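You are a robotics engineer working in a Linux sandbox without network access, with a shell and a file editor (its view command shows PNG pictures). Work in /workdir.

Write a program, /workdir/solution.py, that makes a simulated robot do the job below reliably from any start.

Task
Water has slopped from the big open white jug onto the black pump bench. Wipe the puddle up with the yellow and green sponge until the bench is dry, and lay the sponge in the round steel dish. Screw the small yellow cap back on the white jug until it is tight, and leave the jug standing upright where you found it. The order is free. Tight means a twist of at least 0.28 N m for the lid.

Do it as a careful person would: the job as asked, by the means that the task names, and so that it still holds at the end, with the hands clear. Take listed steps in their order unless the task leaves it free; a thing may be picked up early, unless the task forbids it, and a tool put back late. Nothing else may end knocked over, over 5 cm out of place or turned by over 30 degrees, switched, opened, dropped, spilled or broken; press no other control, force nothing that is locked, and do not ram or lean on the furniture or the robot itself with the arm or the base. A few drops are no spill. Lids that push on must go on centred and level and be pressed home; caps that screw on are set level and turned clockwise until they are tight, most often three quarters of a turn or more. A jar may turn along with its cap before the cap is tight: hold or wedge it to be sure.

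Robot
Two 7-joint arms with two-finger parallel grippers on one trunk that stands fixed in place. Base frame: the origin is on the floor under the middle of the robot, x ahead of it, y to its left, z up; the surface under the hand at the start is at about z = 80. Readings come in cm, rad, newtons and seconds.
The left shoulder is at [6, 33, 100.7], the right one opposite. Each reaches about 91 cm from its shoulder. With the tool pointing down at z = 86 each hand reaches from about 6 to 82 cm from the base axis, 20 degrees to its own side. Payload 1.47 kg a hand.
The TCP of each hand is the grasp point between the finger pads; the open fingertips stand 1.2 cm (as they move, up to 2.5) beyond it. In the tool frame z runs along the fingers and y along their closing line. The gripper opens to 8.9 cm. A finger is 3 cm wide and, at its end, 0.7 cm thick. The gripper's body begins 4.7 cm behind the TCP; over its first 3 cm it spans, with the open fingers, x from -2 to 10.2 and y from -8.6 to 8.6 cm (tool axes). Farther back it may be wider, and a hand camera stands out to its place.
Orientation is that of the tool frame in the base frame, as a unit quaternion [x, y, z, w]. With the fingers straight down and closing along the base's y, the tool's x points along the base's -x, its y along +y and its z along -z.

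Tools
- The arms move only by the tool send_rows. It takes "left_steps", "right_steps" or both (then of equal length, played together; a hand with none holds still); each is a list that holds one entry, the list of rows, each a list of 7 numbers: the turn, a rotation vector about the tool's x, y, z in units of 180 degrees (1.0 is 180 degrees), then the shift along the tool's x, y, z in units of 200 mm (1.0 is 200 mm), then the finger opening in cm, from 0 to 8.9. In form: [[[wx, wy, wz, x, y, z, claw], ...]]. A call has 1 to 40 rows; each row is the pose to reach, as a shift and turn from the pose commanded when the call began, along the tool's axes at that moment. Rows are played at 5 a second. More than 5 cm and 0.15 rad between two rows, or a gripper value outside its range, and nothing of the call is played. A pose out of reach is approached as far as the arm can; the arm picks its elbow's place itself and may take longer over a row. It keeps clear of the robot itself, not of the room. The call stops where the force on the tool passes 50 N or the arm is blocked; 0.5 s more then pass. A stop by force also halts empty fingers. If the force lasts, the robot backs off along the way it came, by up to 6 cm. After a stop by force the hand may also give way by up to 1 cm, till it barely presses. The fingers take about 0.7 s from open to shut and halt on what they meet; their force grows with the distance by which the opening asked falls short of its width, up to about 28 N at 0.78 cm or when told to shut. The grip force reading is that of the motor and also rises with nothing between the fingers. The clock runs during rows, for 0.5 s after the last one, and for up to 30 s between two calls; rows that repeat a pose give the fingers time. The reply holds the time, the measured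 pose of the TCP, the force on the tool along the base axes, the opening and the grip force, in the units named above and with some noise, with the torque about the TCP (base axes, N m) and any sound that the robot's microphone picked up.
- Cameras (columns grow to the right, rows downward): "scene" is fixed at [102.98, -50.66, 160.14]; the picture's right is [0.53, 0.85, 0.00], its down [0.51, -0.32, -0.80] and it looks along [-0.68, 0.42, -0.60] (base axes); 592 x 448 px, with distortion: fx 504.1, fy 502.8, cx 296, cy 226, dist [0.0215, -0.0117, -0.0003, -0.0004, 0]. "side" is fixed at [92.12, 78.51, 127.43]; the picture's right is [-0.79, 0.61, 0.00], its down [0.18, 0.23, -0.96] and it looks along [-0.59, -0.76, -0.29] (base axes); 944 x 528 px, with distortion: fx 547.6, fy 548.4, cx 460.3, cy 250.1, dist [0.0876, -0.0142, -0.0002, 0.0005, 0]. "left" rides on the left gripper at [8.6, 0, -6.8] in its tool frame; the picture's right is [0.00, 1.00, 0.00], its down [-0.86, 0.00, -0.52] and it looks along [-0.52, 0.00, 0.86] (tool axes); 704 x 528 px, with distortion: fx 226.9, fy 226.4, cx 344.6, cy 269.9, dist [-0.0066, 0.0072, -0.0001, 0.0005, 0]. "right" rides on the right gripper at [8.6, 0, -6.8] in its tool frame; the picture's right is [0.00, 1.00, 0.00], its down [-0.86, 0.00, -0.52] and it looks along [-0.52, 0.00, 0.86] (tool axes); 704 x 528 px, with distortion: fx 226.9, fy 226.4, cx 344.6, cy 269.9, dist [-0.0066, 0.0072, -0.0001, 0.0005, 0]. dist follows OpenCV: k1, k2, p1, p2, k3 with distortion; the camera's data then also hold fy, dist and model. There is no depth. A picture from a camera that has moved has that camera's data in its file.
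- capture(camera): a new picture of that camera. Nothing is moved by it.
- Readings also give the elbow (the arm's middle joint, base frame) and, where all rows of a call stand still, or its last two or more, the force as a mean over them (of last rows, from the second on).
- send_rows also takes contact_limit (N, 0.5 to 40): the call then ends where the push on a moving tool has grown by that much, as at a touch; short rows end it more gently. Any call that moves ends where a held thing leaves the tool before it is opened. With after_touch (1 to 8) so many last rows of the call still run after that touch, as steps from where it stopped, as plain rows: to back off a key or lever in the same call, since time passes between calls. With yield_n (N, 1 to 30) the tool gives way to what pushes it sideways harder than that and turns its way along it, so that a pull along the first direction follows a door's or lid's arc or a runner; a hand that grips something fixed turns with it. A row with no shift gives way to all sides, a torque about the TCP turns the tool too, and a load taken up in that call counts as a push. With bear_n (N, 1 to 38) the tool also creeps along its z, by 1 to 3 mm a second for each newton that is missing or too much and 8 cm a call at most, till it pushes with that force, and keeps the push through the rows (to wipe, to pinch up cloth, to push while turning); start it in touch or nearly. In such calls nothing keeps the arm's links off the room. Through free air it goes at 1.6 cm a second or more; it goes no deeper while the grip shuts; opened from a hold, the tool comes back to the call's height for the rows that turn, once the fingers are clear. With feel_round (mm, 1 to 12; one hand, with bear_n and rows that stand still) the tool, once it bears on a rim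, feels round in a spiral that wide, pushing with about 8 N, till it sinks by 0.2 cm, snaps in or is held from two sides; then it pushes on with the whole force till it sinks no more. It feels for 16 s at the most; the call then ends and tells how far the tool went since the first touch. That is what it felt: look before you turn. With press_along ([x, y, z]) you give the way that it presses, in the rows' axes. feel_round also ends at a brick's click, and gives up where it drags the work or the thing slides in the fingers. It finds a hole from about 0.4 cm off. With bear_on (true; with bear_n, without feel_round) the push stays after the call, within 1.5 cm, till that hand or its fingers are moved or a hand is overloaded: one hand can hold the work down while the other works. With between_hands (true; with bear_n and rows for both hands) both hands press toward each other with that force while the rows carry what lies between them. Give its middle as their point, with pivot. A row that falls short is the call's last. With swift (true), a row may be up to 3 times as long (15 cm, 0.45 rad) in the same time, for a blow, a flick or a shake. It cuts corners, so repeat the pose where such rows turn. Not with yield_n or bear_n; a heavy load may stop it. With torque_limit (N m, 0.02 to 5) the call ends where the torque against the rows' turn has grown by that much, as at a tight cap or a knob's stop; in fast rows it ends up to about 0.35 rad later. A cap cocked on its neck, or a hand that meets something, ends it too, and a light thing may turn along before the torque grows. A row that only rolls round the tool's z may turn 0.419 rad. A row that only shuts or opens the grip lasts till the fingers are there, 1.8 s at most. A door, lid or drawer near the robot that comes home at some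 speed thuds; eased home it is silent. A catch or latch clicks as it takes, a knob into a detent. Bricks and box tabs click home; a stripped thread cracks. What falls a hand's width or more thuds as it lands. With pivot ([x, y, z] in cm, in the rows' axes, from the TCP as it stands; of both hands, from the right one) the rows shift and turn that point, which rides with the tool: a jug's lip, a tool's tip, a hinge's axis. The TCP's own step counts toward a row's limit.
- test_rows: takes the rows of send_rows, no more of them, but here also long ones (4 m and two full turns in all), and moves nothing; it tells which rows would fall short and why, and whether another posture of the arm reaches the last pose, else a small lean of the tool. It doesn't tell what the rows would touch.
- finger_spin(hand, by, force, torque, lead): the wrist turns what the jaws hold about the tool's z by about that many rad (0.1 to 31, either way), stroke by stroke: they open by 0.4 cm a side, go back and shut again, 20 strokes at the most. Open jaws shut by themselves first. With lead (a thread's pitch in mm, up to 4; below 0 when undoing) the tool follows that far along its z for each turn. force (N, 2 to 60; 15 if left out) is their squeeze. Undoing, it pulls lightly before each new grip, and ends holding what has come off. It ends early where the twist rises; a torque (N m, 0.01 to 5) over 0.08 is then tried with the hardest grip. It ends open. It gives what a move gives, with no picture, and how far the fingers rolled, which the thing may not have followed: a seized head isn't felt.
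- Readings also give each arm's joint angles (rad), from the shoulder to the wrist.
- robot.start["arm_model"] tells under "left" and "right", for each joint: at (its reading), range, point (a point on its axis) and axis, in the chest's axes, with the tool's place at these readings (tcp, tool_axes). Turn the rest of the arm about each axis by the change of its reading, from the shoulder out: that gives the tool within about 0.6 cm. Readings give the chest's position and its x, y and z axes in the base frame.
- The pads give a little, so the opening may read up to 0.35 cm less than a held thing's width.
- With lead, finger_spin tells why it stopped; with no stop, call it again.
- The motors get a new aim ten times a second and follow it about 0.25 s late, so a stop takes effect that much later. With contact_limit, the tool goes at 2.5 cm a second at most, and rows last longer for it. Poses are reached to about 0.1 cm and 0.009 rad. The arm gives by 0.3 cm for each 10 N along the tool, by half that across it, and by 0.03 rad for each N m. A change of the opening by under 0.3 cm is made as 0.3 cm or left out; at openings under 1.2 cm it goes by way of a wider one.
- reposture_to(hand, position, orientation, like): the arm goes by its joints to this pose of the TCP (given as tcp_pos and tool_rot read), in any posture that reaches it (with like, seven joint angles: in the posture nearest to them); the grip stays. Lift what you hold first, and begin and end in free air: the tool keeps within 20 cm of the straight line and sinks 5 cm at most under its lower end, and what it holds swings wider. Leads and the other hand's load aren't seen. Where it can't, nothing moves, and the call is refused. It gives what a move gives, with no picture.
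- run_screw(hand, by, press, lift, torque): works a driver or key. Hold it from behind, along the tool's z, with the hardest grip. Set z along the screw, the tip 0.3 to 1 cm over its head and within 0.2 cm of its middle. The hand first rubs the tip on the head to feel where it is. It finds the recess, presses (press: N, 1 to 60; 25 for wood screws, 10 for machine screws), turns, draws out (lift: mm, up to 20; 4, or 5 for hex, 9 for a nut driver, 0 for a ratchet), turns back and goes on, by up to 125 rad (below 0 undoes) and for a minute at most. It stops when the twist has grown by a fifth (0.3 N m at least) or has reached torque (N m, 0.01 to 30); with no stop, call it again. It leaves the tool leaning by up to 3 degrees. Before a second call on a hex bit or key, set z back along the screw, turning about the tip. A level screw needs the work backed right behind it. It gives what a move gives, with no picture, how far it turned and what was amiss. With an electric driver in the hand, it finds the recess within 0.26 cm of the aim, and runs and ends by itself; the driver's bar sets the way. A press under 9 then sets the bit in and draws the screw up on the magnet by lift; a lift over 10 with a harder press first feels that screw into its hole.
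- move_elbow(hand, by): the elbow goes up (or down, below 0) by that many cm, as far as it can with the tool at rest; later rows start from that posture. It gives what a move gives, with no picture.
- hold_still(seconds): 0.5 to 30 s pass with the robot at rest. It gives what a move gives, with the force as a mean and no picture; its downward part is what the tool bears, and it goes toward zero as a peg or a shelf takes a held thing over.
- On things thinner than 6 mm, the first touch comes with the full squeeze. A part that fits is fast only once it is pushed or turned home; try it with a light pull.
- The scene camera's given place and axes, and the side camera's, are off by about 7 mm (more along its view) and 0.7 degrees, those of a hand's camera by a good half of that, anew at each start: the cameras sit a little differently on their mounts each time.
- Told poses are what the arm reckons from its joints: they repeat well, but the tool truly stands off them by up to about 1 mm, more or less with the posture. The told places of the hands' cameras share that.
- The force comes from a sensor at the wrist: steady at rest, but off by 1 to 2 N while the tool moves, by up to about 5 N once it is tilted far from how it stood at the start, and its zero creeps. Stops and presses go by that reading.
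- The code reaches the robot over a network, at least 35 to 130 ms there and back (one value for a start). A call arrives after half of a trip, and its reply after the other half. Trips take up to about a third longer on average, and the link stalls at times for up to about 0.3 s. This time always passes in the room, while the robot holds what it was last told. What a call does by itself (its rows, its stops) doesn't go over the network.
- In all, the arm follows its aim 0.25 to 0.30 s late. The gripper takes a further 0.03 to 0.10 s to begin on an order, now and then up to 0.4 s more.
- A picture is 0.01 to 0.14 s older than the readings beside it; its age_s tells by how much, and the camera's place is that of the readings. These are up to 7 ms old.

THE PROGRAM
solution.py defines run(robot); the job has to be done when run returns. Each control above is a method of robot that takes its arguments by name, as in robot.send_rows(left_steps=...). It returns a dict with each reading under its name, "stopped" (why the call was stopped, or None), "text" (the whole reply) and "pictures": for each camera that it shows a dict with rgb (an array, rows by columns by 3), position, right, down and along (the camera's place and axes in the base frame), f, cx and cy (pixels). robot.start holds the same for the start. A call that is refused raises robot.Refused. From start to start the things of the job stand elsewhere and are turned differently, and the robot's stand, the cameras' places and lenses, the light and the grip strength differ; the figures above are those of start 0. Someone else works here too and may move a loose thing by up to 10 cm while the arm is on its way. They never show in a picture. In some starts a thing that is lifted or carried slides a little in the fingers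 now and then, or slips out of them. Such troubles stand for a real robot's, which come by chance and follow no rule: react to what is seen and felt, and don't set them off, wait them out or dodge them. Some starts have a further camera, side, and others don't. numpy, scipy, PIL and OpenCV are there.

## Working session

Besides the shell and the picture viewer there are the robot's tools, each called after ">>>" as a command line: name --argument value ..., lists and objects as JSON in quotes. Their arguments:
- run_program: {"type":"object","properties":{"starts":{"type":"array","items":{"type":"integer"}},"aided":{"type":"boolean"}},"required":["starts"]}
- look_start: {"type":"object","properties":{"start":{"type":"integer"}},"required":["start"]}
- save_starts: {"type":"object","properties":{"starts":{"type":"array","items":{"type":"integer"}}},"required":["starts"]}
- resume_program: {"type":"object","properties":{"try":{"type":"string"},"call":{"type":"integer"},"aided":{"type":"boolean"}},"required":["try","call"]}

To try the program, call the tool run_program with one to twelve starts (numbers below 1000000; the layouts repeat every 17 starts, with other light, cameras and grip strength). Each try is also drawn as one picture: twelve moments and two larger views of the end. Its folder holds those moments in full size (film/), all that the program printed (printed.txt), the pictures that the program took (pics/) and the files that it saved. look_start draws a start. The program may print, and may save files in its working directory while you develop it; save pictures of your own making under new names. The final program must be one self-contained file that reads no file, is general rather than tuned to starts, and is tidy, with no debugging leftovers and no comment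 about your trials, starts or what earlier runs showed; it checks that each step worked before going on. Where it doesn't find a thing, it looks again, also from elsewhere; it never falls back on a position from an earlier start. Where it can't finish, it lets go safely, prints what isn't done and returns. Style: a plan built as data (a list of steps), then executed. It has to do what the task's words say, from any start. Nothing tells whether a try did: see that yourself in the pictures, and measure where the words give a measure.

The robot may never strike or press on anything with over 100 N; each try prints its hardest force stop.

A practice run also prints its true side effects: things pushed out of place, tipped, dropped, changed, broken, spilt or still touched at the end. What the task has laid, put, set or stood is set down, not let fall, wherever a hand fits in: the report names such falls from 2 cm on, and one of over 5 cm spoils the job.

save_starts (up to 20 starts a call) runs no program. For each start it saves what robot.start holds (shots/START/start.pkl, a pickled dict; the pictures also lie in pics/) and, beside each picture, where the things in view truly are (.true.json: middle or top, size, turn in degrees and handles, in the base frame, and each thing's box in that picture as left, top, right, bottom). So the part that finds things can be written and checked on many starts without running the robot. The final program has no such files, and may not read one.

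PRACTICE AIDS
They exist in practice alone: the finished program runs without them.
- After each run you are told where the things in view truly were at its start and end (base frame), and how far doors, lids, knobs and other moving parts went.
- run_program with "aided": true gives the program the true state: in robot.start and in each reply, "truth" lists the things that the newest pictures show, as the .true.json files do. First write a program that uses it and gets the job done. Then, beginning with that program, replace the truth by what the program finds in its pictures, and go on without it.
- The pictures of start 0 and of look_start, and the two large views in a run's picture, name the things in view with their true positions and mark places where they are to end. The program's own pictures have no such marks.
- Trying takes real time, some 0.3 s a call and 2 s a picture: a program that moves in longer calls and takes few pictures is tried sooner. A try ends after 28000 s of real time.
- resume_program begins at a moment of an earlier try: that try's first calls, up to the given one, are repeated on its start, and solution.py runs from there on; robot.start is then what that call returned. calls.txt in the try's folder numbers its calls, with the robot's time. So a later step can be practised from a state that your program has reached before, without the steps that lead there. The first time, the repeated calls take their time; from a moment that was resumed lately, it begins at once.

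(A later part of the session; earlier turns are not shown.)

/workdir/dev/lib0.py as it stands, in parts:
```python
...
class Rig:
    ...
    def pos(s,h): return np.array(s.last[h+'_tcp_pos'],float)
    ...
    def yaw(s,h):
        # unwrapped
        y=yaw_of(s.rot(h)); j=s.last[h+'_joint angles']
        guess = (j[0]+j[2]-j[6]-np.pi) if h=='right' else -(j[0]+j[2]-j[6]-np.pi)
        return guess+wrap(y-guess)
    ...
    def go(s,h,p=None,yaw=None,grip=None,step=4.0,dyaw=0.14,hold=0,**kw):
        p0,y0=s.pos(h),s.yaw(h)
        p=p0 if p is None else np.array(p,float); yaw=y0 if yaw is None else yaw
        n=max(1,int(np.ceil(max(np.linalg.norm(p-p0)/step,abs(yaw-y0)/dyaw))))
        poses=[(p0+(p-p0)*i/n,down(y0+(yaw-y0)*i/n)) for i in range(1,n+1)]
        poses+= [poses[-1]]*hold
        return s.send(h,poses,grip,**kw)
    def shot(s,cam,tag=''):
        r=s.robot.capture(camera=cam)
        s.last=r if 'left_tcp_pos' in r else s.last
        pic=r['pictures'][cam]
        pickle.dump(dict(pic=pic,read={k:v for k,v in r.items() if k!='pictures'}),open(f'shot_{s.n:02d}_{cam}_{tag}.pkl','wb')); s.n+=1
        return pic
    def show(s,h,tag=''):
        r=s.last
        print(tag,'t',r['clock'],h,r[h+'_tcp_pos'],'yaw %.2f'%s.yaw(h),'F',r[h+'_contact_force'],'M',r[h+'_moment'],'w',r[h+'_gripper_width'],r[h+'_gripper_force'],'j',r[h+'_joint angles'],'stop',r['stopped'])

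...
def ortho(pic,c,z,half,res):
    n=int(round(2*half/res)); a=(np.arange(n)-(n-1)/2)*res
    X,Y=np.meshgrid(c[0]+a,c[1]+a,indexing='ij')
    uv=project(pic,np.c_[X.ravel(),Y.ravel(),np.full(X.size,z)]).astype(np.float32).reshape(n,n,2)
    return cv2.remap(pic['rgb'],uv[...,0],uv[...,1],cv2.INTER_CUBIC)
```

```bash
cd /workdir; ls -R runs/002_start0 | head -80; cut -c1-420 runs/002_start0/printed.txt | head -70; cat runs/002_start0/calls.txt | cut -c1-200
```

```text
runs/002_start0:
calls.txt
film
film.png
pics
printed.txt
shot_00_right_jug.pkl
shot_01_right_jug.pkl
shot_02_right_jug.pkl
shot_03_right_cap.pkl
shot_04_left_pud.pkl
shot_05_left_pud.pkl
shot_06_left_pud.pkl
shot_07_left_dish.pkl
solution.py

runs/002_start0/film:
00_0s.png
01_0s.png
02_10s.png
03_10s.png
04_15s.png
05_15s.png
06_22s.png
07_22s.png
08_29s.png
09_29s.png
10_29s.png
11_29s.png

runs/002_start0/pics:
000_left.json
000_left.png
000_right.json
000_right.png
000_scene.json
000_scene.png
000_side.json
000_side.png
002_right.json
002_right.png
004_right.json
004_right.png
007_right.json
007_right.png
012_right.json
012_right.png
016_left.json
016_left.png
018_left.json
018_left.png
020_left.json
020_left.png
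023_left.json
023_left.png
{'sponge': {'name': 'sponge', 'centre': [30.9, 7.8, 81.6], 'corners': [[27.3, 11.8, 81.7], [28.6, 2.9, 80.3], [34.5, 3.8, 81.7], [33.2, 12.7, 82.9]], 'top_z': 83.2}, 'steel parts dish': {'name': 'steel parts dish', 'centre': [48.6, 39.5, 82.1], 'size': [15.0, 14.6, 4.2], 'yaw': -147.0, 'tilt': 0, 'foot_top_z': [80.0, 84.2]}, 'water jug': {'name': 'water jug', 'centre': [49.3, -43.8, 93.4], 'size': [17.0, 11.8, 26.8],
 t 3.0 right [49.27, -43.92, 124.97] yaw -1.57 F [0.0, 0.1, 0.3] M [-0.02, 0.01, 0.01] w 8.88 0.0 j [0.396, 0.143, -0.766, 1.063, 0.106, 1.972, -1.888] stop None
clock: 3.0
left_tcp_pos: [31.69, 4.54, 128.42]
left_tool_rot: [0.0, 1.0, 0.0, 0.0]
left_contact_force: [0.0, 0.0, -0.3]
left_moment: [0.0, 0.0, 0.0]
left_gripper_width: 8.88
left_gripper_force: 0.0
left_joint angles: [0.766, -0.037, 0.066, 1.119, 0.002, 2.059, -2.307]
left_elbow: [8.7, 29.92, 130.19]
right_tcp_pos: [49.27, -43.92, 124.97]
right_tool_rot: [0.708, 0.706, -0.001, 0.0]
right_contact_force: [0.0, 0.1, 0.3]
right_moment: [-0.02, 0.01, 0.01]
right_gripper_width: 8.88
right_gripper_force: 0.0
right_joint angles: [0.396, 0.143, -0.766, 1.063, 0.106, 1.972, -1.888]
right_elbow: [14.71, -33.31, 129.2]
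right joints allow a turn about the tool's z of: [5.411, -1.047]
chest position: [0.01, 0.01, 100.69]
chest axes: [[1.0, 0.0, 0.0], [0.0, 1.0, 0.0], [0.0, 0.0, 1.0]]
['stopped', 'text', 'clock', 'left_tcp_pos', 'left_tool_rot', 'left_contact_force', 'left_moment', 'left_gripper_width', 'left_gripper_force', 'left_joint angles', 'left_elbow', 'right_tcp_pos', 'right_tool_rot', 'right_contact_force', 'right_moment', 'right_gripper_width', 'right_gripper_force', 'right_joint angles', 'right_elbow', "right joints allow a turn about the tool's z of", 'chest position', 'chest axes', 't
clock: 3.0
left_tcp_pos: [31.69, 4.54, 128.42]
left_tool_rot: [0.0, 1.0, 0.0, 0.0]
left_contact_force: [0.0, 0.0, -0.3]
left_moment: [0.0, 0.0, 0.0]
left_gripper_width: 8.88
left_gripper_force: 0.0
left_joint angles: [0.766, -0.037, 0.066, 1.119, 0.002, 2.059, -2.307]
left_elbow: [8.7, 29.92, 130.19]
right_tcp_pos: [49.27, -43.92, 124.97]
right_tool_rot: [0.708, 0.706, -0.001, 0.0]
right_contact_force: [0.0, 0.1, 0.3]
right_moment: [-0.02, 0.01, 0.01]
right_gripper_width: 8.88
right_gripper_force: 0.0
right_joint angles: [0.396, 0.143, -0.766, 1.063, 0.106, 1.972, -1.888]
right_elbow: [14.71, -33.31, 129.2]
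right joints allow a turn about the tool's z of: [5.411, -1.047]
chest position: [0.01, 0.01, 100.69]
chest axes: [[1.0, 0.0, 0.0], [0.0, 1.0, 0.0], [0.0, 0.0, 1.0]] 3.5731611251831055
 t 4.4 right [49.33, -43.62, 113.98] yaw -1.57 F [0.1, 0.0, 0.0] M [0.01, 0.01, 0.02] w 8.88 0.1 j [0.49, -0.105, -0.675, 1.634, -0.068, 1.59, -1.754] stop None
[{'name': 'sponge', 'centre': [30.9, 7.8, 81.6], 'corners': [[27.3, 11.8, 81.7], [28.6, 2.9, 80.3], [34.5, 3.8, 81.7], [33.2, 12.7, 82.9]], 'top_z': 83.2}, {'name': 'steel parts dish', 'centre': [48.6, 39.5, 82.1], 'size': [15.0, 14.6, 4.2], 'yaw': -147.0, 'tilt': 0, 'foot_top_z': [80.0, 84.2]}, {'name': 'water jug', 'centre': [49.3, -43.8, 93.4], 'size': [17.0, 11.8, 26.8], 'yaw': 4.0, 'tilt': 0, 'foot_top_z': [80.0
 t 9.8 right [49.28, -43.87, 114.01] yaw -4.71 F [0.0, 0.0, 0.1] M [-0.01, 0.01, 0.01] w 8.88 0.0 j [0.264, -0.091, -0.476, 1.634, -0.04, 1.588, 1.36] stop None
 t 12.9 right [49.32, -43.79, 124.96] yaw -3.14 F [-0.1, 0.0, 0.0] M [0.0, 0.0, 0.01] w 8.88 0.1 j [0.187, 0.124, -0.504, 1.063, 0.066, 1.969, -0.29] stop None
 t 15.2 right [46.96, -16.0, 115.12] yaw -3.14 F [0.2, -0.2, 0.5] M [0.02, 0.03, 0.01] w 8.88 0.1 j [0.508, -0.075, -0.108, 1.593, -0.007, 1.627, 0.401] stop None
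 t 17.2 right [47.07, -15.92, 90.02] yaw -3.14 F [0.2, 0.1, 0.1] M [-0.02, 0.04, 0.02] w 8.88 0.0 j [0.482, 0.0, -0.089, 2.246, 0.003, 0.894, 0.393] stop None
[{'name': 'sponge', 'centre': [30.9, 7.8, 81.6], 'corners': [[27.3, 11.8, 81.7], [28.6, 2.9, 80.3], [34.5, 3.8, 81.7], [33.2, 12.7, 82.9]], 'top_z': 83.2}, {'name': 'steel parts dish', 'centre': [48.6, 39.5, 82.1], 'size': [15.0, 14.6, 4.2], 'yaw': -147.0, 'tilt': 0, 'foot_top_z': [80.0, 84.2]}, {'name': 'water jug', 'centre': [49.3, -43.8, 93.4], 'size': [17.0, 11.8, 26.8], 'yaw': 4.0, 'tilt': 0, 'foot_top_z': [80.0
 t 20.0 right [39.99, -30.04, 124.91] yaw -3.14 F [0.1, 0.1, -0.3] M [-0.02, 0.01, 0.01] w 8.88 0.0 j [0.417, -0.288, -0.239, 1.489, -0.068, 1.929, 0.164] stop None
 t 22.0 left [44.96, 5.98, 105.01] yaw 0.00 F [0.0, -0.2, 0.3] M [0.03, 0.0, 0.0] w 8.88 0.0 j [0.648, -0.017, -0.042, 1.822, 0.0, 1.339, -2.536] stop None
 t 23.6 left [45.05, 6.01, 92.01] yaw 0.00 F [-0.2, 0.2, 0.0] M [-0.03, -0.02, 0.0] w 8.88 0.0 j [0.632, 0.068, -0.028, 2.101, 0.002, 0.974, -2.539] stop None
[{'name': 'sponge', 'centre': [30.9, 7.8, 81.6], 'corners': [[27.3, 11.8, 81.7], [28.6, 2.9, 80.3], [34.5, 3.8, 81.7], [33.2, 12.7, 82.9]], 'top_z': 83.2}, {'name': 'steel parts dish', 'centre': [48.6, 39.5, 82.1], 'size': [15.0, 14.6, 4.2], 'yaw': -147.0, 'tilt': 0, 'foot_top_z': [80.0, 84.2]}, {'name': 'water jug', 'centre': [49.3, -43.8, 93.4], 'size': [17.0, 11.8, 26.8], 'yaw': 4.0, 'tilt': 0, 'foot_top_z': [80.0
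 t 26.7 left [45.03, 6.0, 91.97] yaw 1.57 F [0.0, -0.2, -0.2] M [0.03, 0.0, 0.0] w 8.88 0.2 j [0.654, 0.068, -0.049, 2.101, 0.003, 0.974, -0.965] stop None
 t 29.3 left [48.04, 38.06, 99.97] yaw 1.57 F [0.1, -0.2, 0.0] M [0.03, 0.01, 0.01] w 8.88 0.1 j [0.407, -0.199, -0.489, 2.133, -0.096, 1.185, -1.613] stop None
1 3.0 s send_rows
2 3.1 s capture
3 4.4 s send_rows
4 4.5 s capture
5 9.8 s send_rows
6 9.9 s capture
7 12.9 s send_rows
8 15.2 s send_rows
9 17.2 s send_rows
10 17.3 s capture
11 20.0 s send_rows
12 22.0 s send_rows
13 22.1 s capture
14 23.6 s send_rows
15 23.7 s capture
16 26.7 s send_rows
17 26.8 s capture
18 29.3 s send_rows
19 29.4 s capture
```

```bash
cd /workdir; cat > dev/mont.py <<'E'
import sys,cv2,numpy as np,pickle
def load(f):
    if f.endswith('.pkl'): return pickle.load(open(f,'rb'))['pic']['rgb'][:,:,::-1].copy()
    return cv2.imread(f)
def mont(ims,name,cols,sz=None):
    if sz is None: sz=ims[0].shape[1::-1]
    ims=[cv2.resize(i,sz,interpolation=cv2.INTER_AREA if sz[0]<i.shape[1] else cv2.INTER_CUBIC) for i in ims]
    while len(ims)%cols: ims.append(ims[0]*0)
    cv2.imwrite(name,np.vstack([np.hstack(ims[i:i+cols]) for i in range(0,len(ims),cols)]))
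if __name__=='__main__':
    out,cols,sc=sys.argv[1],int(sys.argv[2]),float(sys.argv[3])
    ims=[load(f) for f in sys.argv[4:]]
    mont(ims,out,cols,(int(ims[0].shape[1]*sc),int(ims[0].shape[0]*sc)))
E
python3 dev/mont.py pics/a.png 2 1 runs/002_start0/shot_0[0-3]*; python3 dev/mont.py pics/b.png 2 1 runs/002_start0/shot_0[4-7]*; python3 -c "
import pickle,glob
seen={}
for f in sorted(glob.glob('runs/002_start0/shot*')):
    for t in pickle.load(open(f,'rb'))['read']['truth']: seen[t['name']]=t
for n,t in seen.items(): print(n,t['centre'],t.get('size'),t.get('foot_top_z'))
"
```

```text
sponge [30.9, 7.8, 81.6] None None
steel parts dish [48.6, 39.5, 82.1] [15.0, 14.6, 4.2] [80.0, 84.2]
water jug [49.3, -43.8, 93.4] [17.0, 11.8, 26.8] [80.0, 106.8]
pump outlet clamp screw [68.4, -40.6, 85.5] None None
timber offcut [69.0, -51.4, 81.8] [12.8, 3.6, 3.6] [80.0, 83.6]
nut driver [57.8, -22.8, 81.6] [22.4, 3.2, 3.2] [80.0, 83.2]
outlet hose [79.7, -50.2, 85.0] None None
lid [47.0, -14.0, 81.1] [4.8, 4.8, 2.2] [80.0, 82.2]
pump wire [79.1, -53.2, 82.4] None None
gauge coupler first cam lever [55.9, -0.9, 81.8] None None
gauge coupler second cam lever [61.0, -0.7, 81.8] None None
gauge coupler [58.2, 4.0, 82.7] [4.1, 5.4, 16.0] [80.0, 85.3]
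test valve lever [56.6, 6.5, 84.5] None None
spare clamp screw [66.0, 9.6, 80.9] None None
hose clamp [72.1, 15.7, 80.9] [3.7, 2.9, 1.1] [80.4, 81.5]
clamp tray [70.0, 11.5, 81.5] [17.0, 11.0, 3.0] [80.0, 83.0]
dust cap second cam lever [54.9, 19.8, 81.8] None None
dust cap first cam lever [59.9, 18.9, 81.8] None None
dust cap [57.5, 20.1, 81.8] [3.7, 3.7, 4.8] [80.0, 83.7]
gauge needle [58.3, 1.9, 85.5] None None
battery plug [63.5, 33.7, 89.3] [2.8, 2.7, 5.5] [86.5, 92.0]
pump rocker switch [63.1, 39.4, 86.9] None None
battery isolator knob [63.0, 46.1, 87.7] None None
battery lead [69.4, 44.3, 98.7] None None
worn rubber gasket [65.5, 25.0, 80.2] [2.4, 2.4, 0.3] [80.0, 80.3]
new rubber gasket [70.0, 23.0, 80.2] [2.4, 2.4, 0.4] [80.0, 80.4]
```

View /workdir/pics/a.png

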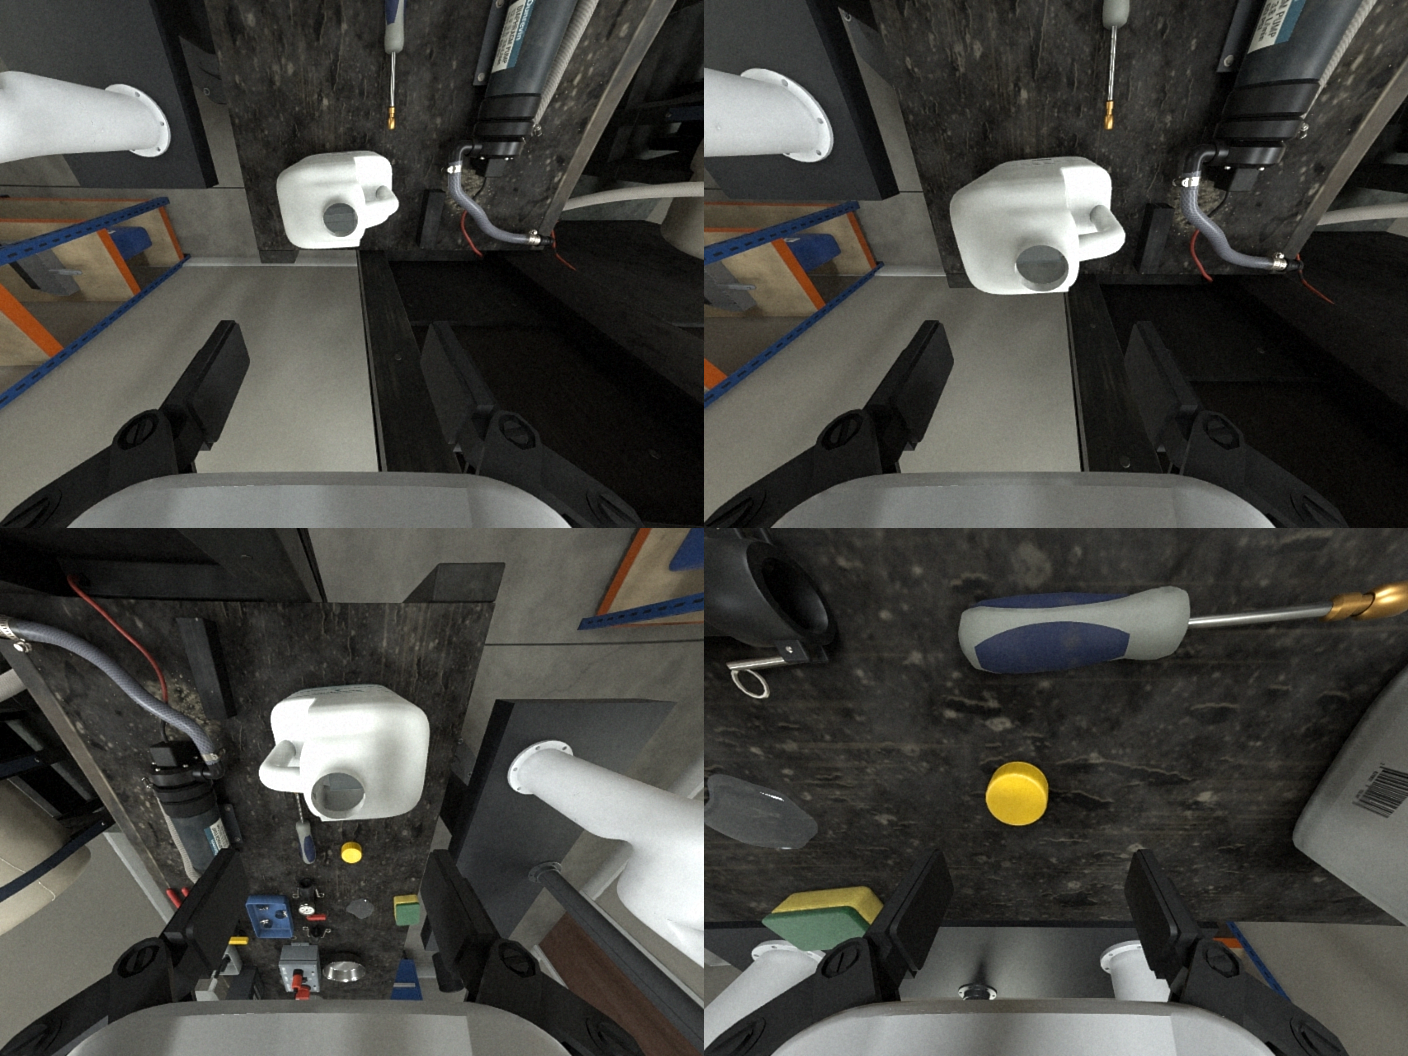

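View /workdir/pics/b.png

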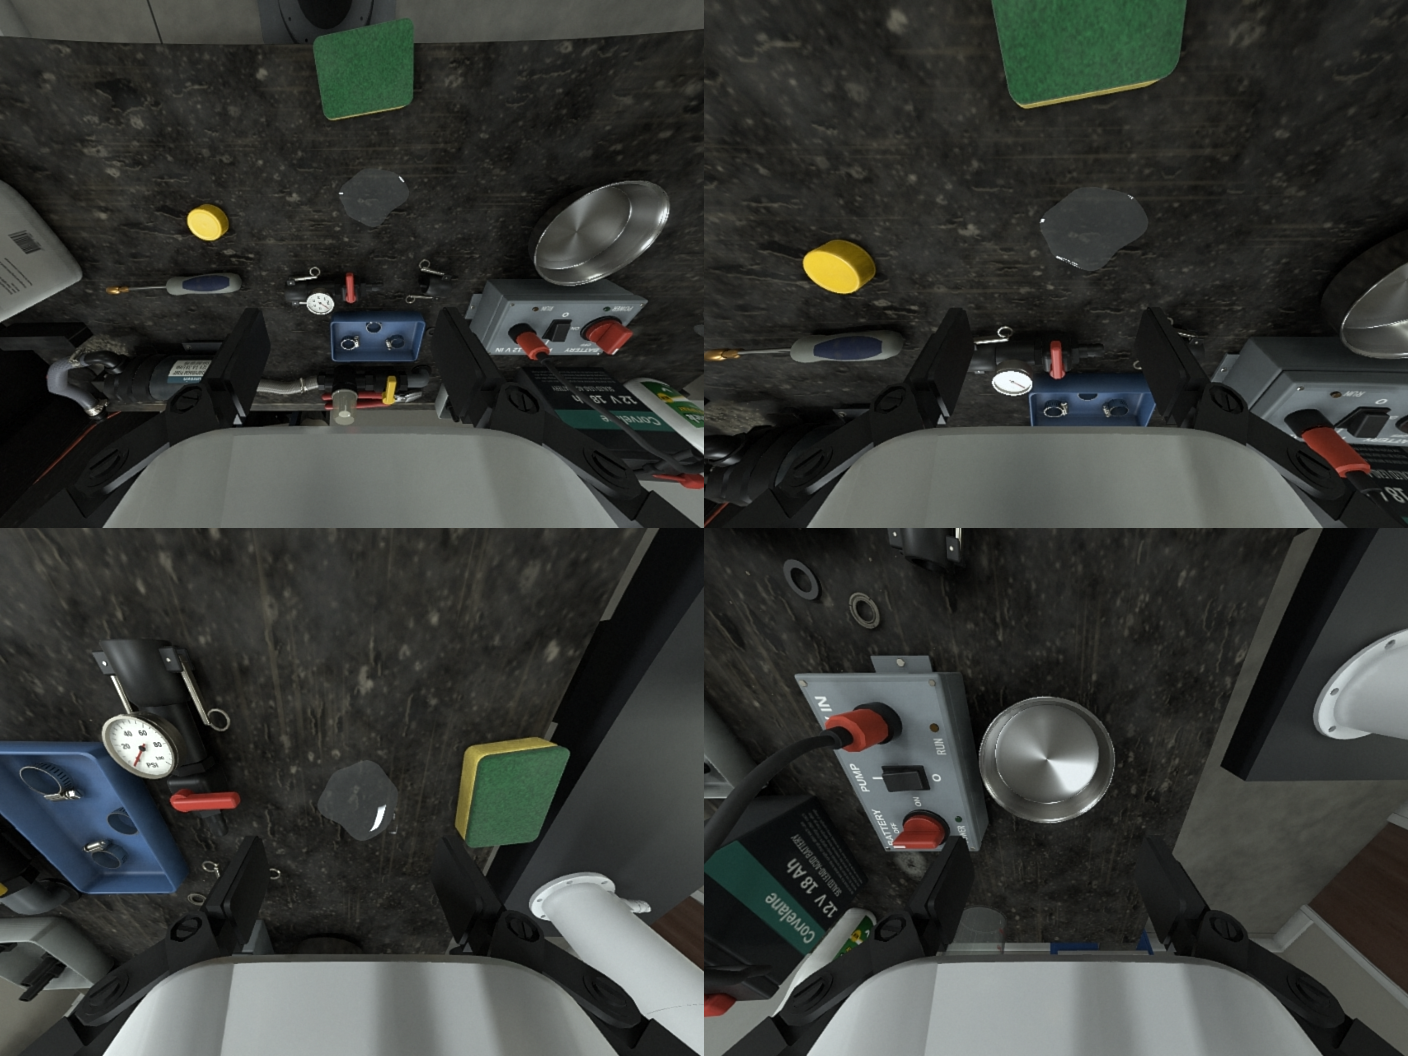

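```bash
cd /workdir; cat > dev/t1.py <<'E'
import sys; sys.path.insert(0,'dev')
from lib0 import *
from mont import mont
import glob
fs=sorted(glob.glob('runs/002_start0/shot*'))
P=[pickle.load(open(f,'rb'))['pic'] for f in fs]
ims=[ortho(p,[49.3,-43.8],106.8,6,0.03)[:,:,::-1] for p in P[:3]]+[ortho(P[3],[47,-14],82.2,6,0.03)[:,:,::-1]]
ims+=[np.clip(ortho(p,[45,9],80,10,0.05)[:,:,::-1]*2.,0,255).astype(np.uint8) for p in P[4:7]]+[ortho(P[7],[48.6,39.5],84.2,10,0.05)[:,:,::-1]]
ims=[np.ascontiguousarray(i) for i in ims]
for i in ims: cv2.drawMarker(i,(200,200),(0,0,255),cv2.MARKER_CROSS,10)
mont(ims,'pics/a.png',4)
E
python3 dev/t1.py
```

```text
(no output)
```

View /workdir/pics/a.png

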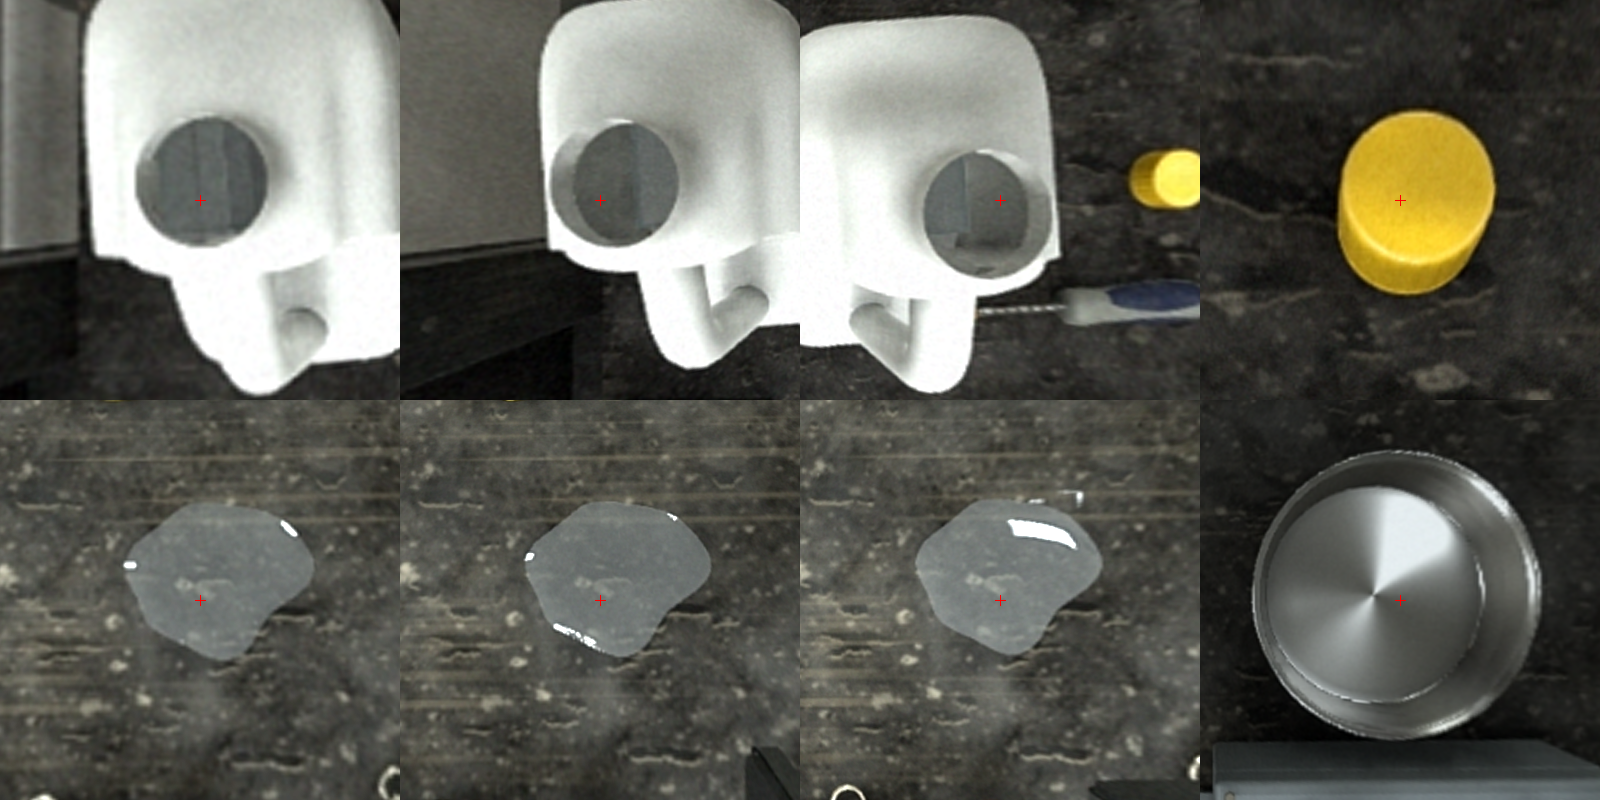

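```bash
cd /workdir; cat > dev/e2.py <<'E'
def extra(r):
    return ' | '.join(l for l in r.last['text'].split('\n') if not l.startswith(('left_','right_','chest','clock')))
def tr(r,names=('lid','water jug')):
    for t in r.last.get('truth',[]):
        if t['name'] in names: print('   TRUE',{k:v for k,v in t.items() if k!='box'})
def run(robot):
    r=Rig(robot); h='right'
    T={t['name']:t for t in robot.start['truth']}
    jug=np.array(T['water jug']['centre'])
    cap=np.array([47,-14.])
    r.go('left',[30,30,125],0.5)
    r.go(h,[*cap,110],-np.pi/2)
    r.go(h,[*cap,90],-np.pi/2,grip=7); r.shot(h,'cap'); tr(r)
    r.go(h,[*cap,84],hold=1); r.go(h,[*cap,82.75],contact_limit=5); r.show(h)
    r.go(h,grip=0,hold=3); r.show(h,'gripped'); r.shot(h,'held')
    r.go(h,[*cap,95],hold=3); r.show(h,'lifted'); r.shot(h,'held'); tr(r)
    r.go(h,[*cap,116]); r.go(h,[*jug[:2],116],-0.8,hold=1); r.shot(h,'over');
    r.go(h,[*jug[:2],111],-0.8,hold=2); r.show(h,'over'); r.shot(h,'over'); tr(r)
    r.go(h,[*jug[:2],107],-0.8,step=0.2,contact_limit=4); r.show(h,'touch'); print(extra(r)); r.shot(h,'touch'); tr(r); r.shot('side')
    r.go(h,hold=5,bear_n=6); r.show(h,'bear'); print(extra(r))
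    for k in range(10):
        r.go(h,yaw=r.yaw(h)-0.55,dyaw=0.1,bear_n=6,torque_limit=0.4); r.show(h,'turn'); print(extra(r))
        r.shot('side'); tr(r)
        if 'torque' in r.last['text'] or r.last['stopped']: break
    r.go(h,grip=7,hold=2); r.go(h,r.pos(h)+[0,0,10]); r.shot(h,'end'); tr(r); r.shot('side')
E
cat dev/lib0.py dev/e2.py > solution.py
```

```text
(no output)
```

>>> run_program --starts '[0]' --aided true

```text
start 0: the program ran to its end; ended at 46 s after 41 calls; force stops 0; side effects: sponge was laid on the spill, not wiped over it; picture: runs/003_start0/film.png
truly, at the start (base frame, cm): sponge middle [30.9, 7.8, 81.6]; steel parts dish middle [48.6, 39.5, 82.1], turned -147.0 degrees; water jug middle [49.3, -43.8, 93.4], turned 4.0 degrees
truly, at the end (base frame, cm): sponge middle [30.9, 7.8, 81.6]; steel parts dish middle [48.6, 39.5, 82.1], turned -147.0 degrees; water jug middle [49.3, -43.8, 93.4], turned 3.0 degrees; lid middle [49.3, -43.8, 106.0], turned -137.0 degrees; timber offcut middle [69.0, -51.4, 81.8], turned 90.0 degrees
truly, parts that move: gauge coupler first cam lever turns from 0 (shut) to 125 (open) degrees: 0 at the start, 0 to 0 on the way, 0 at the end; gauge coupler second cam lever turns from 0 (shut) to 125 (open) degrees: 0 at the start, 0 to 0 on the way, 0 at the end; test valve lever turns from 0 (shut) to 90 (open) degrees: 0 at the start, 0 to 0 on the way, 0 at the end; spare clamp screw turns from 0 (shut) to 720 (open) degrees: 0 at the start, 0 to 0 on the way, 0 at the end; spare clamp screw turns from 0 (shut) to 720 (open) degrees: 0 at the start, 0 to 0 on the way, 0 at the end; dust cap second cam lever turns from 0 (shut) to 125 (open) degrees: -0 at the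 start, -0 to -0 on the way, -0 at the end; dust cap first cam lever turns from 0 (shut) to 125 (open) degrees: -0 at the start, -0 to -0 on the way, -0 at the end; pump outlet clamp screw turns from 0 (shut) to 720 (open) degrees: 630 at the start, 630 to 630 on the way, 630 at the end
yaw': 4.0, 'tilt': 0, 'foot_top_z': [80.0, 106.8], 'handles': [[56.2, -43.3, 97.1]]}
   TRUE {'name': 'lid', 'centre': [49.3, -43.8, 106.1], 'size': [4.8, 4.8, 2.2], 'yaw': -54.0, 'tilt': 0, 'foot_top_z': [105.0, 107.2]}
turn t 38.9 right [49.28, -43.7, 107.73] yaw -4.64 F [-0.1, 1.7, 6.3] M [0.03, 0.16, 0.05] w 4.72 27.2 j [0.122, -0.12, -0.339, 1.85, -0.04, 1.405, 1.29] stop None
right joints allow a turn about the tool's z of: [1.745, -4.363]
   TRUE {'name': 'water jug', 'centre': [49.3, -43.8, 93.4], 'size': [17.0, 11.8, 26.8], 'yaw': 4.0, 'tilt': 0, 'foot_top_z': [80.0, 106.8], 'handles': [[56.2, -43.3, 97.1]]}
   TRUE {'name': 'lid', 'centre': [49.3, -43.8, 106.1], 'size': [4.8, 4.8, 2.2], 'yaw': -85.0, 'tilt': 0, 'foot_top_z': [105.0, 107.2]}
turn t 40.9 right [49.33, -43.69, 107.71] yaw -5.19 F [-0.6, 2.0, 6.1] M [-0.14, -0.03, 0.23] w 4.72 27.5 j [0.086, -0.119, -0.305, 1.85, -0.037, 1.401, 1.834] stop None
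right joints allow a turn about the tool's z of: [1.222, -4.887]
   TRUE {'name': 'water jug', 'centre': [49.3, -43.8, 93.4], 'size': [17.0, 11.8, 26.8], 'yaw': 4.0, 'tilt': 0, 'foot_top_z': [80.0, 106.8], 'handles': [[56.2, -43.3, 97.1]]}
   TRUE {'name': 'lid', 'centre': [49.3, -43.8, 106.1], 'size': [4.8, 4.8, 2.2], 'yaw': -117.0, 'tilt': 0, 'foot_top_z': [105.0, 107.2]}
STOP stopped in row 5 (right hand): the torque grew by the amount asked; the commanded pose is now the measured one
turn t 43.1 right [49.36, -43.7, 107.68] yaw -5.54 F [0.8, 0.2, 0.4] M [-0.02, 0.0, -0.13] w 4.72 27.8 j [0.063, -0.119, -0.283, 1.852, -0.037, 1.401, 2.189] stop stopped in row 5 (right hand): the torque grew by the amount asked; the commanded pose is now the measured one
right joints allow a turn about the tool's z of: [0.873, -5.236] | stopped in row 5 (right hand): the torque grew by the amount asked; the commanded pose is now the measured one
   TRUE {'name': 'water jug', 'centre': [49.3, -43.8, 93.4], 'size': [17.0, 11.8, 26.8], 'yaw': 3.0, 'tilt': 0, 'foot_top_z': [80.0, 106.8], 'handles': [[56.3, -43.4, 97.1]]}
   TRUE {'name': 'lid', 'centre': [49.3, -43.8, 106.0], 'size': [4.8, 4.8, 2.2], 'yaw': -137.0, 'tilt': 0, 'foot_top_z': [104.9, 107.2]}
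   TRUE {'name': 'water jug', 'centre': [49.3, -43.8, 93.4], 'size': [17.0, 11.8, 26.8], 'yaw': 3.0, 'tilt': 0, 'foot_top_z': [80.0, 106.8], 'handles': [[56.3, -43.4, 97.1]]}
   TRUE {'name': 'lid', 'centre': [49.3, -43.8, 106.0], 'size': [4.8, 4.8, 2.2], 'yaw': -137.0, 'tilt': 0, 'foot_top_z': [104.9, 107.1]}
```

```bash
cd /workdir; grep -v "water jug" runs/003_start0/printed.txt | grep -v "^right joints allow.*\]$"| cut -c1-200 | head -48; cd runs/003_start0; python3 ../../dev/mont.py ../../pics/a.png 3 0.8 shot_0[0-5]* 
```

```text
   TRUE {'name': 'lid', 'centre': [47.0, -14.0, 81.1], 'size': [4.8, 4.8, 2.2], 'yaw': 90.0, 'tilt': 0, 'foot_top_z': [80.0, 82.2]}
 t 9.6 right [46.97, -14.02, 82.74] yaw -1.57 F [-0.1, 0.1, 0.2] M [-0.02, -0.02, 0.02] w 7.0 0.1 j [0.593, 0.154, -0.161, 2.3, 0.04, 0.684, -1.166] stop None
gripped t 11.0 right [46.96, -14.04, 82.77] yaw -1.57 F [-0.1, -0.1, 0.5] M [0.0, -0.01, 0.01] w 4.72 27.8 j [0.592, 0.159, -0.159, 2.288, 0.045, 0.702, -1.171] stop None
lifted t 13.2 right [46.93, -13.97, 94.98] yaw -1.57 F [0.1, 0.2, 0.1] M [-0.02, 0.02, 0.01] w 4.72 27.8 j [0.586, -0.04, -0.148, 2.138, -0.01, 1.045, -1.124] stop None
   TRUE {'name': 'lid', 'centre': [47.0, -13.9, 93.3], 'size': [4.8, 4.8, 2.2], 'yaw': 90.0, 'tilt': 0, 'foot_top_z': [92.2, 94.4]}
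over t 19.1 right [49.35, -43.77, 110.94] yaw -0.80 F [0.2, 0.2, 0.1] M [-0.05, 0.03, 0.01] w 4.72 27.5 j [0.414, -0.122, -0.609, 1.74, -0.066, 1.501, -2.531] stop None
   TRUE {'name': 'lid', 'centre': [49.3, -43.8, 109.3], 'size': [4.8, 4.8, 2.2], 'yaw': 134.0, 'tilt': 0, 'foot_top_z': [108.2, 110.4]}
STOP stopped in row 17 (right hand): the force on the tool changed by as much as was asked; the commanded pose now lies on the row's line, as far along as the tool got
touch t 23.2 right [49.34, -43.8, 107.98] yaw -0.80 F [0.2, -0.1, 0.2] M [-0.06, 0.01, 0.04] w 4.72 28.0 j [0.408, -0.134, -0.604, 1.836, -0.075, 1.417, -2.524] stop stopped in row 17 (right hand): th
right joints allow a turn about the tool's z of: [5.585, -0.524] | stopped in row 17 (right hand): the force on the tool changed by as much as was asked; the commanded pose now lies on the row's line,
   TRUE {'name': 'lid', 'centre': [49.3, -43.8, 106.3], 'size': [4.8, 4.8, 2.2], 'yaw': 134.0, 'tilt': 0, 'foot_top_z': [105.2, 107.5]}
bear t 25.3 right [49.34, -43.79, 107.98] yaw -0.80 F [-1.9, 0.3, 6.9] M [0.04, 0.08, -0.02] w 4.72 28.0 j [0.408, -0.134, -0.602, 1.838, -0.079, 1.415, -2.52] stop None
turn t 27.1 right [49.3, -43.8, 107.94] yaw -1.34 F [-1.0, 0.6, 5.3] M [0.0, 0.16, 0.06] w 4.72 27.4 j [0.361, -0.134, -0.56, 1.843, -0.073, 1.41, -1.984] stop None
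   TRUE {'name': 'lid', 'centre': [49.3, -43.8, 106.3], 'size': [4.8, 4.8, 2.2], 'yaw': 104.0, 'tilt': 0, 'foot_top_z': [105.2, 107.4]}
turn t 29.1 right [49.29, -43.79, 107.93] yaw -1.89 F [-1.6, 0.7, 6.9] M [0.01, 0.17, 0.06] w 4.72 27.2 j [0.318, -0.133, -0.52, 1.845, -0.068, 1.408, -1.435] stop None
   TRUE {'name': 'lid', 'centre': [49.3, -43.8, 106.3], 'size': [4.8, 4.8, 2.2], 'yaw': 72.0, 'tilt': 0, 'foot_top_z': [105.2, 107.4]}
turn t 31.0 right [49.27, -43.78, 107.89] yaw -2.45 F [-1.3, 0.9, 5.3] M [-0.12, 0.01, 0.07] w 4.72 28.2 j [0.276, -0.126, -0.483, 1.841, -0.059, 1.414, -0.892] stop None
   TRUE {'name': 'lid', 'centre': [49.3, -43.8, 106.2], 'size': [4.8, 4.8, 2.2], 'yaw': 40.0, 'tilt': 0, 'foot_top_z': [105.1, 107.3]}
turn t 33.0 right [49.24, -43.75, 107.84] yaw -2.99 F [-1.4, 0.4, 4.9] M [0.0, 0.1, 0.07] w 4.72 27.5 j [0.236, -0.126, -0.445, 1.845, -0.056, 1.41, -0.349] stop None
   TRUE {'name': 'lid', 'centre': [49.3, -43.8, 106.2], 'size': [4.8, 4.8, 2.2], 'yaw': 9.0, 'tilt': 0, 'foot_top_z': [105.1, 107.3]}
turn t 35.0 right [49.25, -43.72, 107.81] yaw -3.54 F [-3.9, 1.2, 5.7] M [-0.01, 0.16, 0.06] w 4.72 27.7 j [0.195, -0.122, -0.408, 1.845, -0.049, 1.41, 0.202] stop None
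   TRUE {'name': 'lid', 'centre': [49.3, -43.8, 106.2], 'size': [4.8, 4.8, 2.2], 'yaw': -23.0, 'tilt': 0, 'foot_top_z': [105.1, 107.3]}
turn t 37.0 right [49.26, -43.71, 107.76] yaw -4.09 F [-4.1, 1.4, 7.1] M [0.01, 0.16, 0.06] w 4.72 27.9 j [0.159, -0.12, -0.374, 1.847, -0.044, 1.408, 0.744] stop None
   TRUE {'name': 'lid', 'centre': [49.3, -43.8, 106.1], 'size': [4.8, 4.8, 2.2], 'yaw': -54.0, 'tilt': 0, 'foot_top_z': [105.0, 107.2]}
turn t 38.9 right [49.28, -43.7, 107.73] yaw -4.64 F [-0.1, 1.7, 6.3] M [0.03, 0.16, 0.05] w 4.72 27.2 j [0.122, -0.12, -0.339, 1.85, -0.04, 1.405, 1.29] stop None
   TRUE {'name': 'lid', 'centre': [49.3, -43.8, 106.1], 'size': [4.8, 4.8, 2.2], 'yaw': -85.0, 'tilt': 0, 'foot_top_z': [105.0, 107.2]}
turn t 40.9 right [49.33, -43.69, 107.71] yaw -5.19 F [-0.6, 2.0, 6.1] M [-0.14, -0.03, 0.23] w 4.72 27.5 j [0.086, -0.119, -0.305, 1.85, -0.037, 1.401, 1.834] stop None
   TRUE {'name': 'lid', 'centre': [49.3, -43.8, 106.1], 'size': [4.8, 4.8, 2.2], 'yaw': -117.0, 'tilt': 0, 'foot_top_z': [105.0, 107.2]}
STOP stopped in row 5 (right hand): the torque grew by the amount asked; the commanded pose is now the measured one
turn t 43.1 right [49.36, -43.7, 107.68] yaw -5.54 F [0.8, 0.2, 0.4] M [-0.02, 0.0, -0.13] w 4.72 27.8 j [0.063, -0.119, -0.283, 1.852, -0.037, 1.401, 2.189] stop stopped in row 5 (right hand): the to
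right joints allow a turn about the tool's z of: [0.873, -5.236] | stopped in row 5 (right hand): the torque grew by the amount asked; the commanded pose is now the measured one
   TRUE {'name': 'lid', 'centre': [49.3, -43.8, 106.0], 'size': [4.8, 4.8, 2.2], 'yaw': -137.0, 'tilt': 0, 'foot_top_z': [104.9, 107.2]}
   TRUE {'name': 'lid', 'centre': [49.3, -43.8, 106.0], 'size': [4.8, 4.8, 2.2], 'yaw': -137.0, 'tilt': 0, 'foot_top_z': [104.9, 107.1]}
```

View /workdir/pics/a.png

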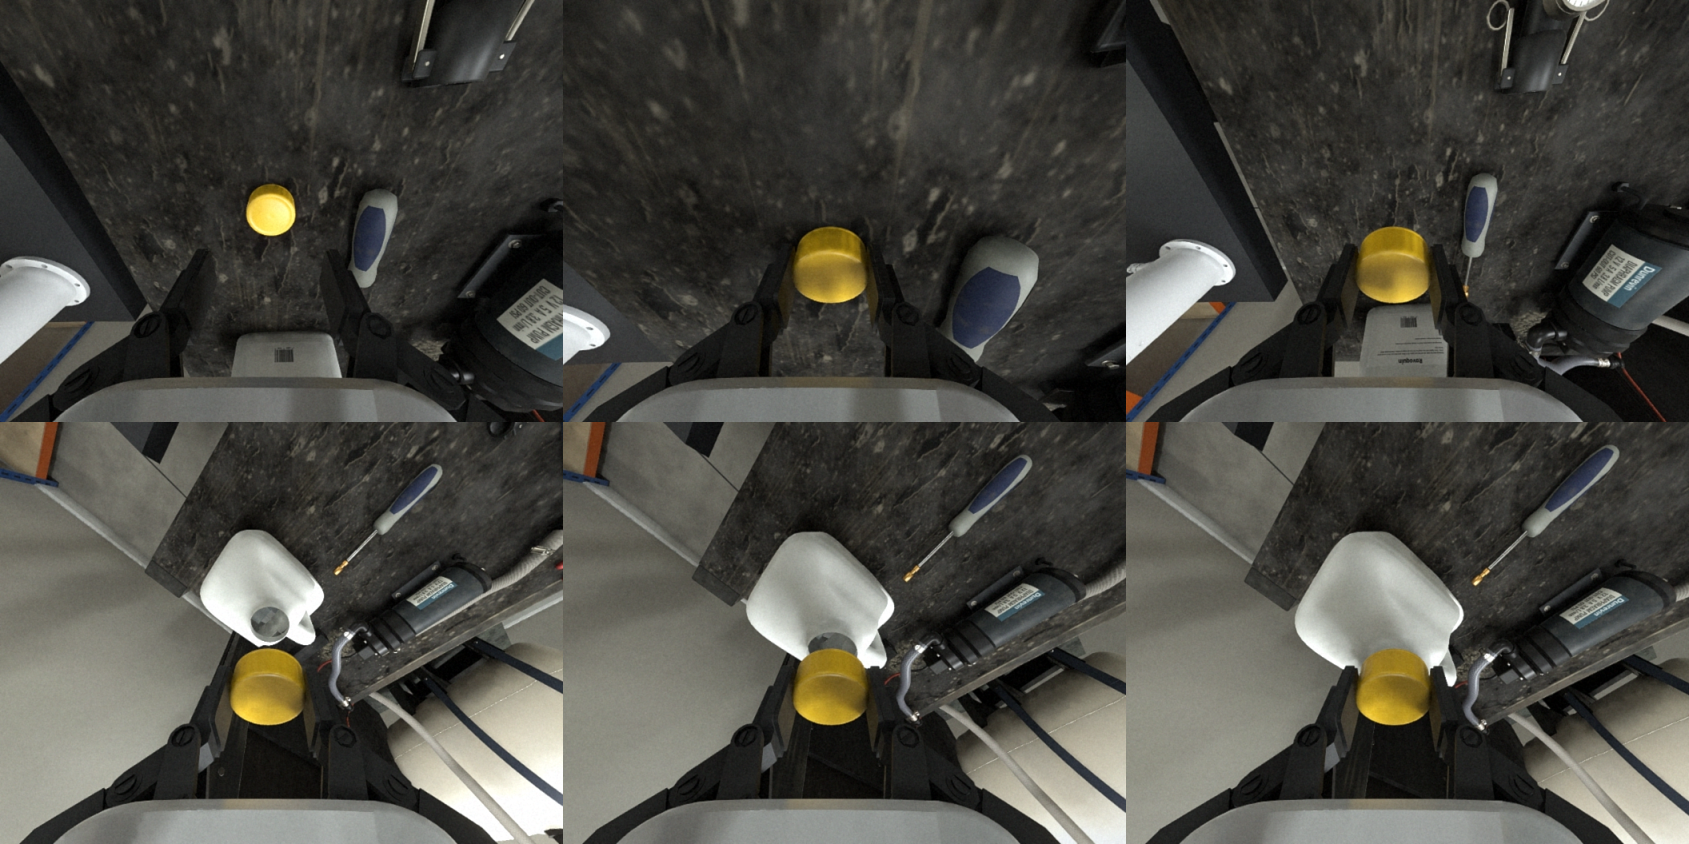

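```bash
cd /workdir; sed -n 28,41p runs/003_start0/calls.txt; python3 - <<'E'
import re
s=open('dev/e2.py').read()
s=s[:s.index('def run')]
open('dev/common.py','w').write(s)
E
cat > dev/e3.py <<'E'
def run(robot):
    r=Rig(robot); h='right'
    r.show(h)
    for k in range(22):
        r.go(h,yaw=r.yaw(h)-0.05,dyaw=0.05,bear_n=6,hold=2); print('%.3f'%r.yaw(h), r.last['right_moment'], r.last['right_contact_force'], r.last['right_tcp_pos'], extra(r)[60:])
        if k%3==0:
            r.shot('side'); print([(t['name'],t['yaw']) for t in r.last['truth'] if t['name'] in ('lid','water jug')])
    r.go(h,grip=7,hold=2); r.go(h,r.pos(h)+[0,0,10]); r.shot(h,'end'); tr(r); r.shot('side')
E
cat dev/lib0.py dev/common.py dev/e3.py > solution.py
```

```text
28 35.0 s send_rows
29 35.1 s capture
30 37.0 s send_rows
31 37.1 s capture
32 38.9 s send_rows
33 39.0 s capture
34 40.9 s send_rows
35 41.0 s capture
36 43.1 s send_rows
37 43.2 s capture
38 44.4 s send_rows
39 45.6 s send_rows
40 45.8 s capture
41 45.9 s capture
```

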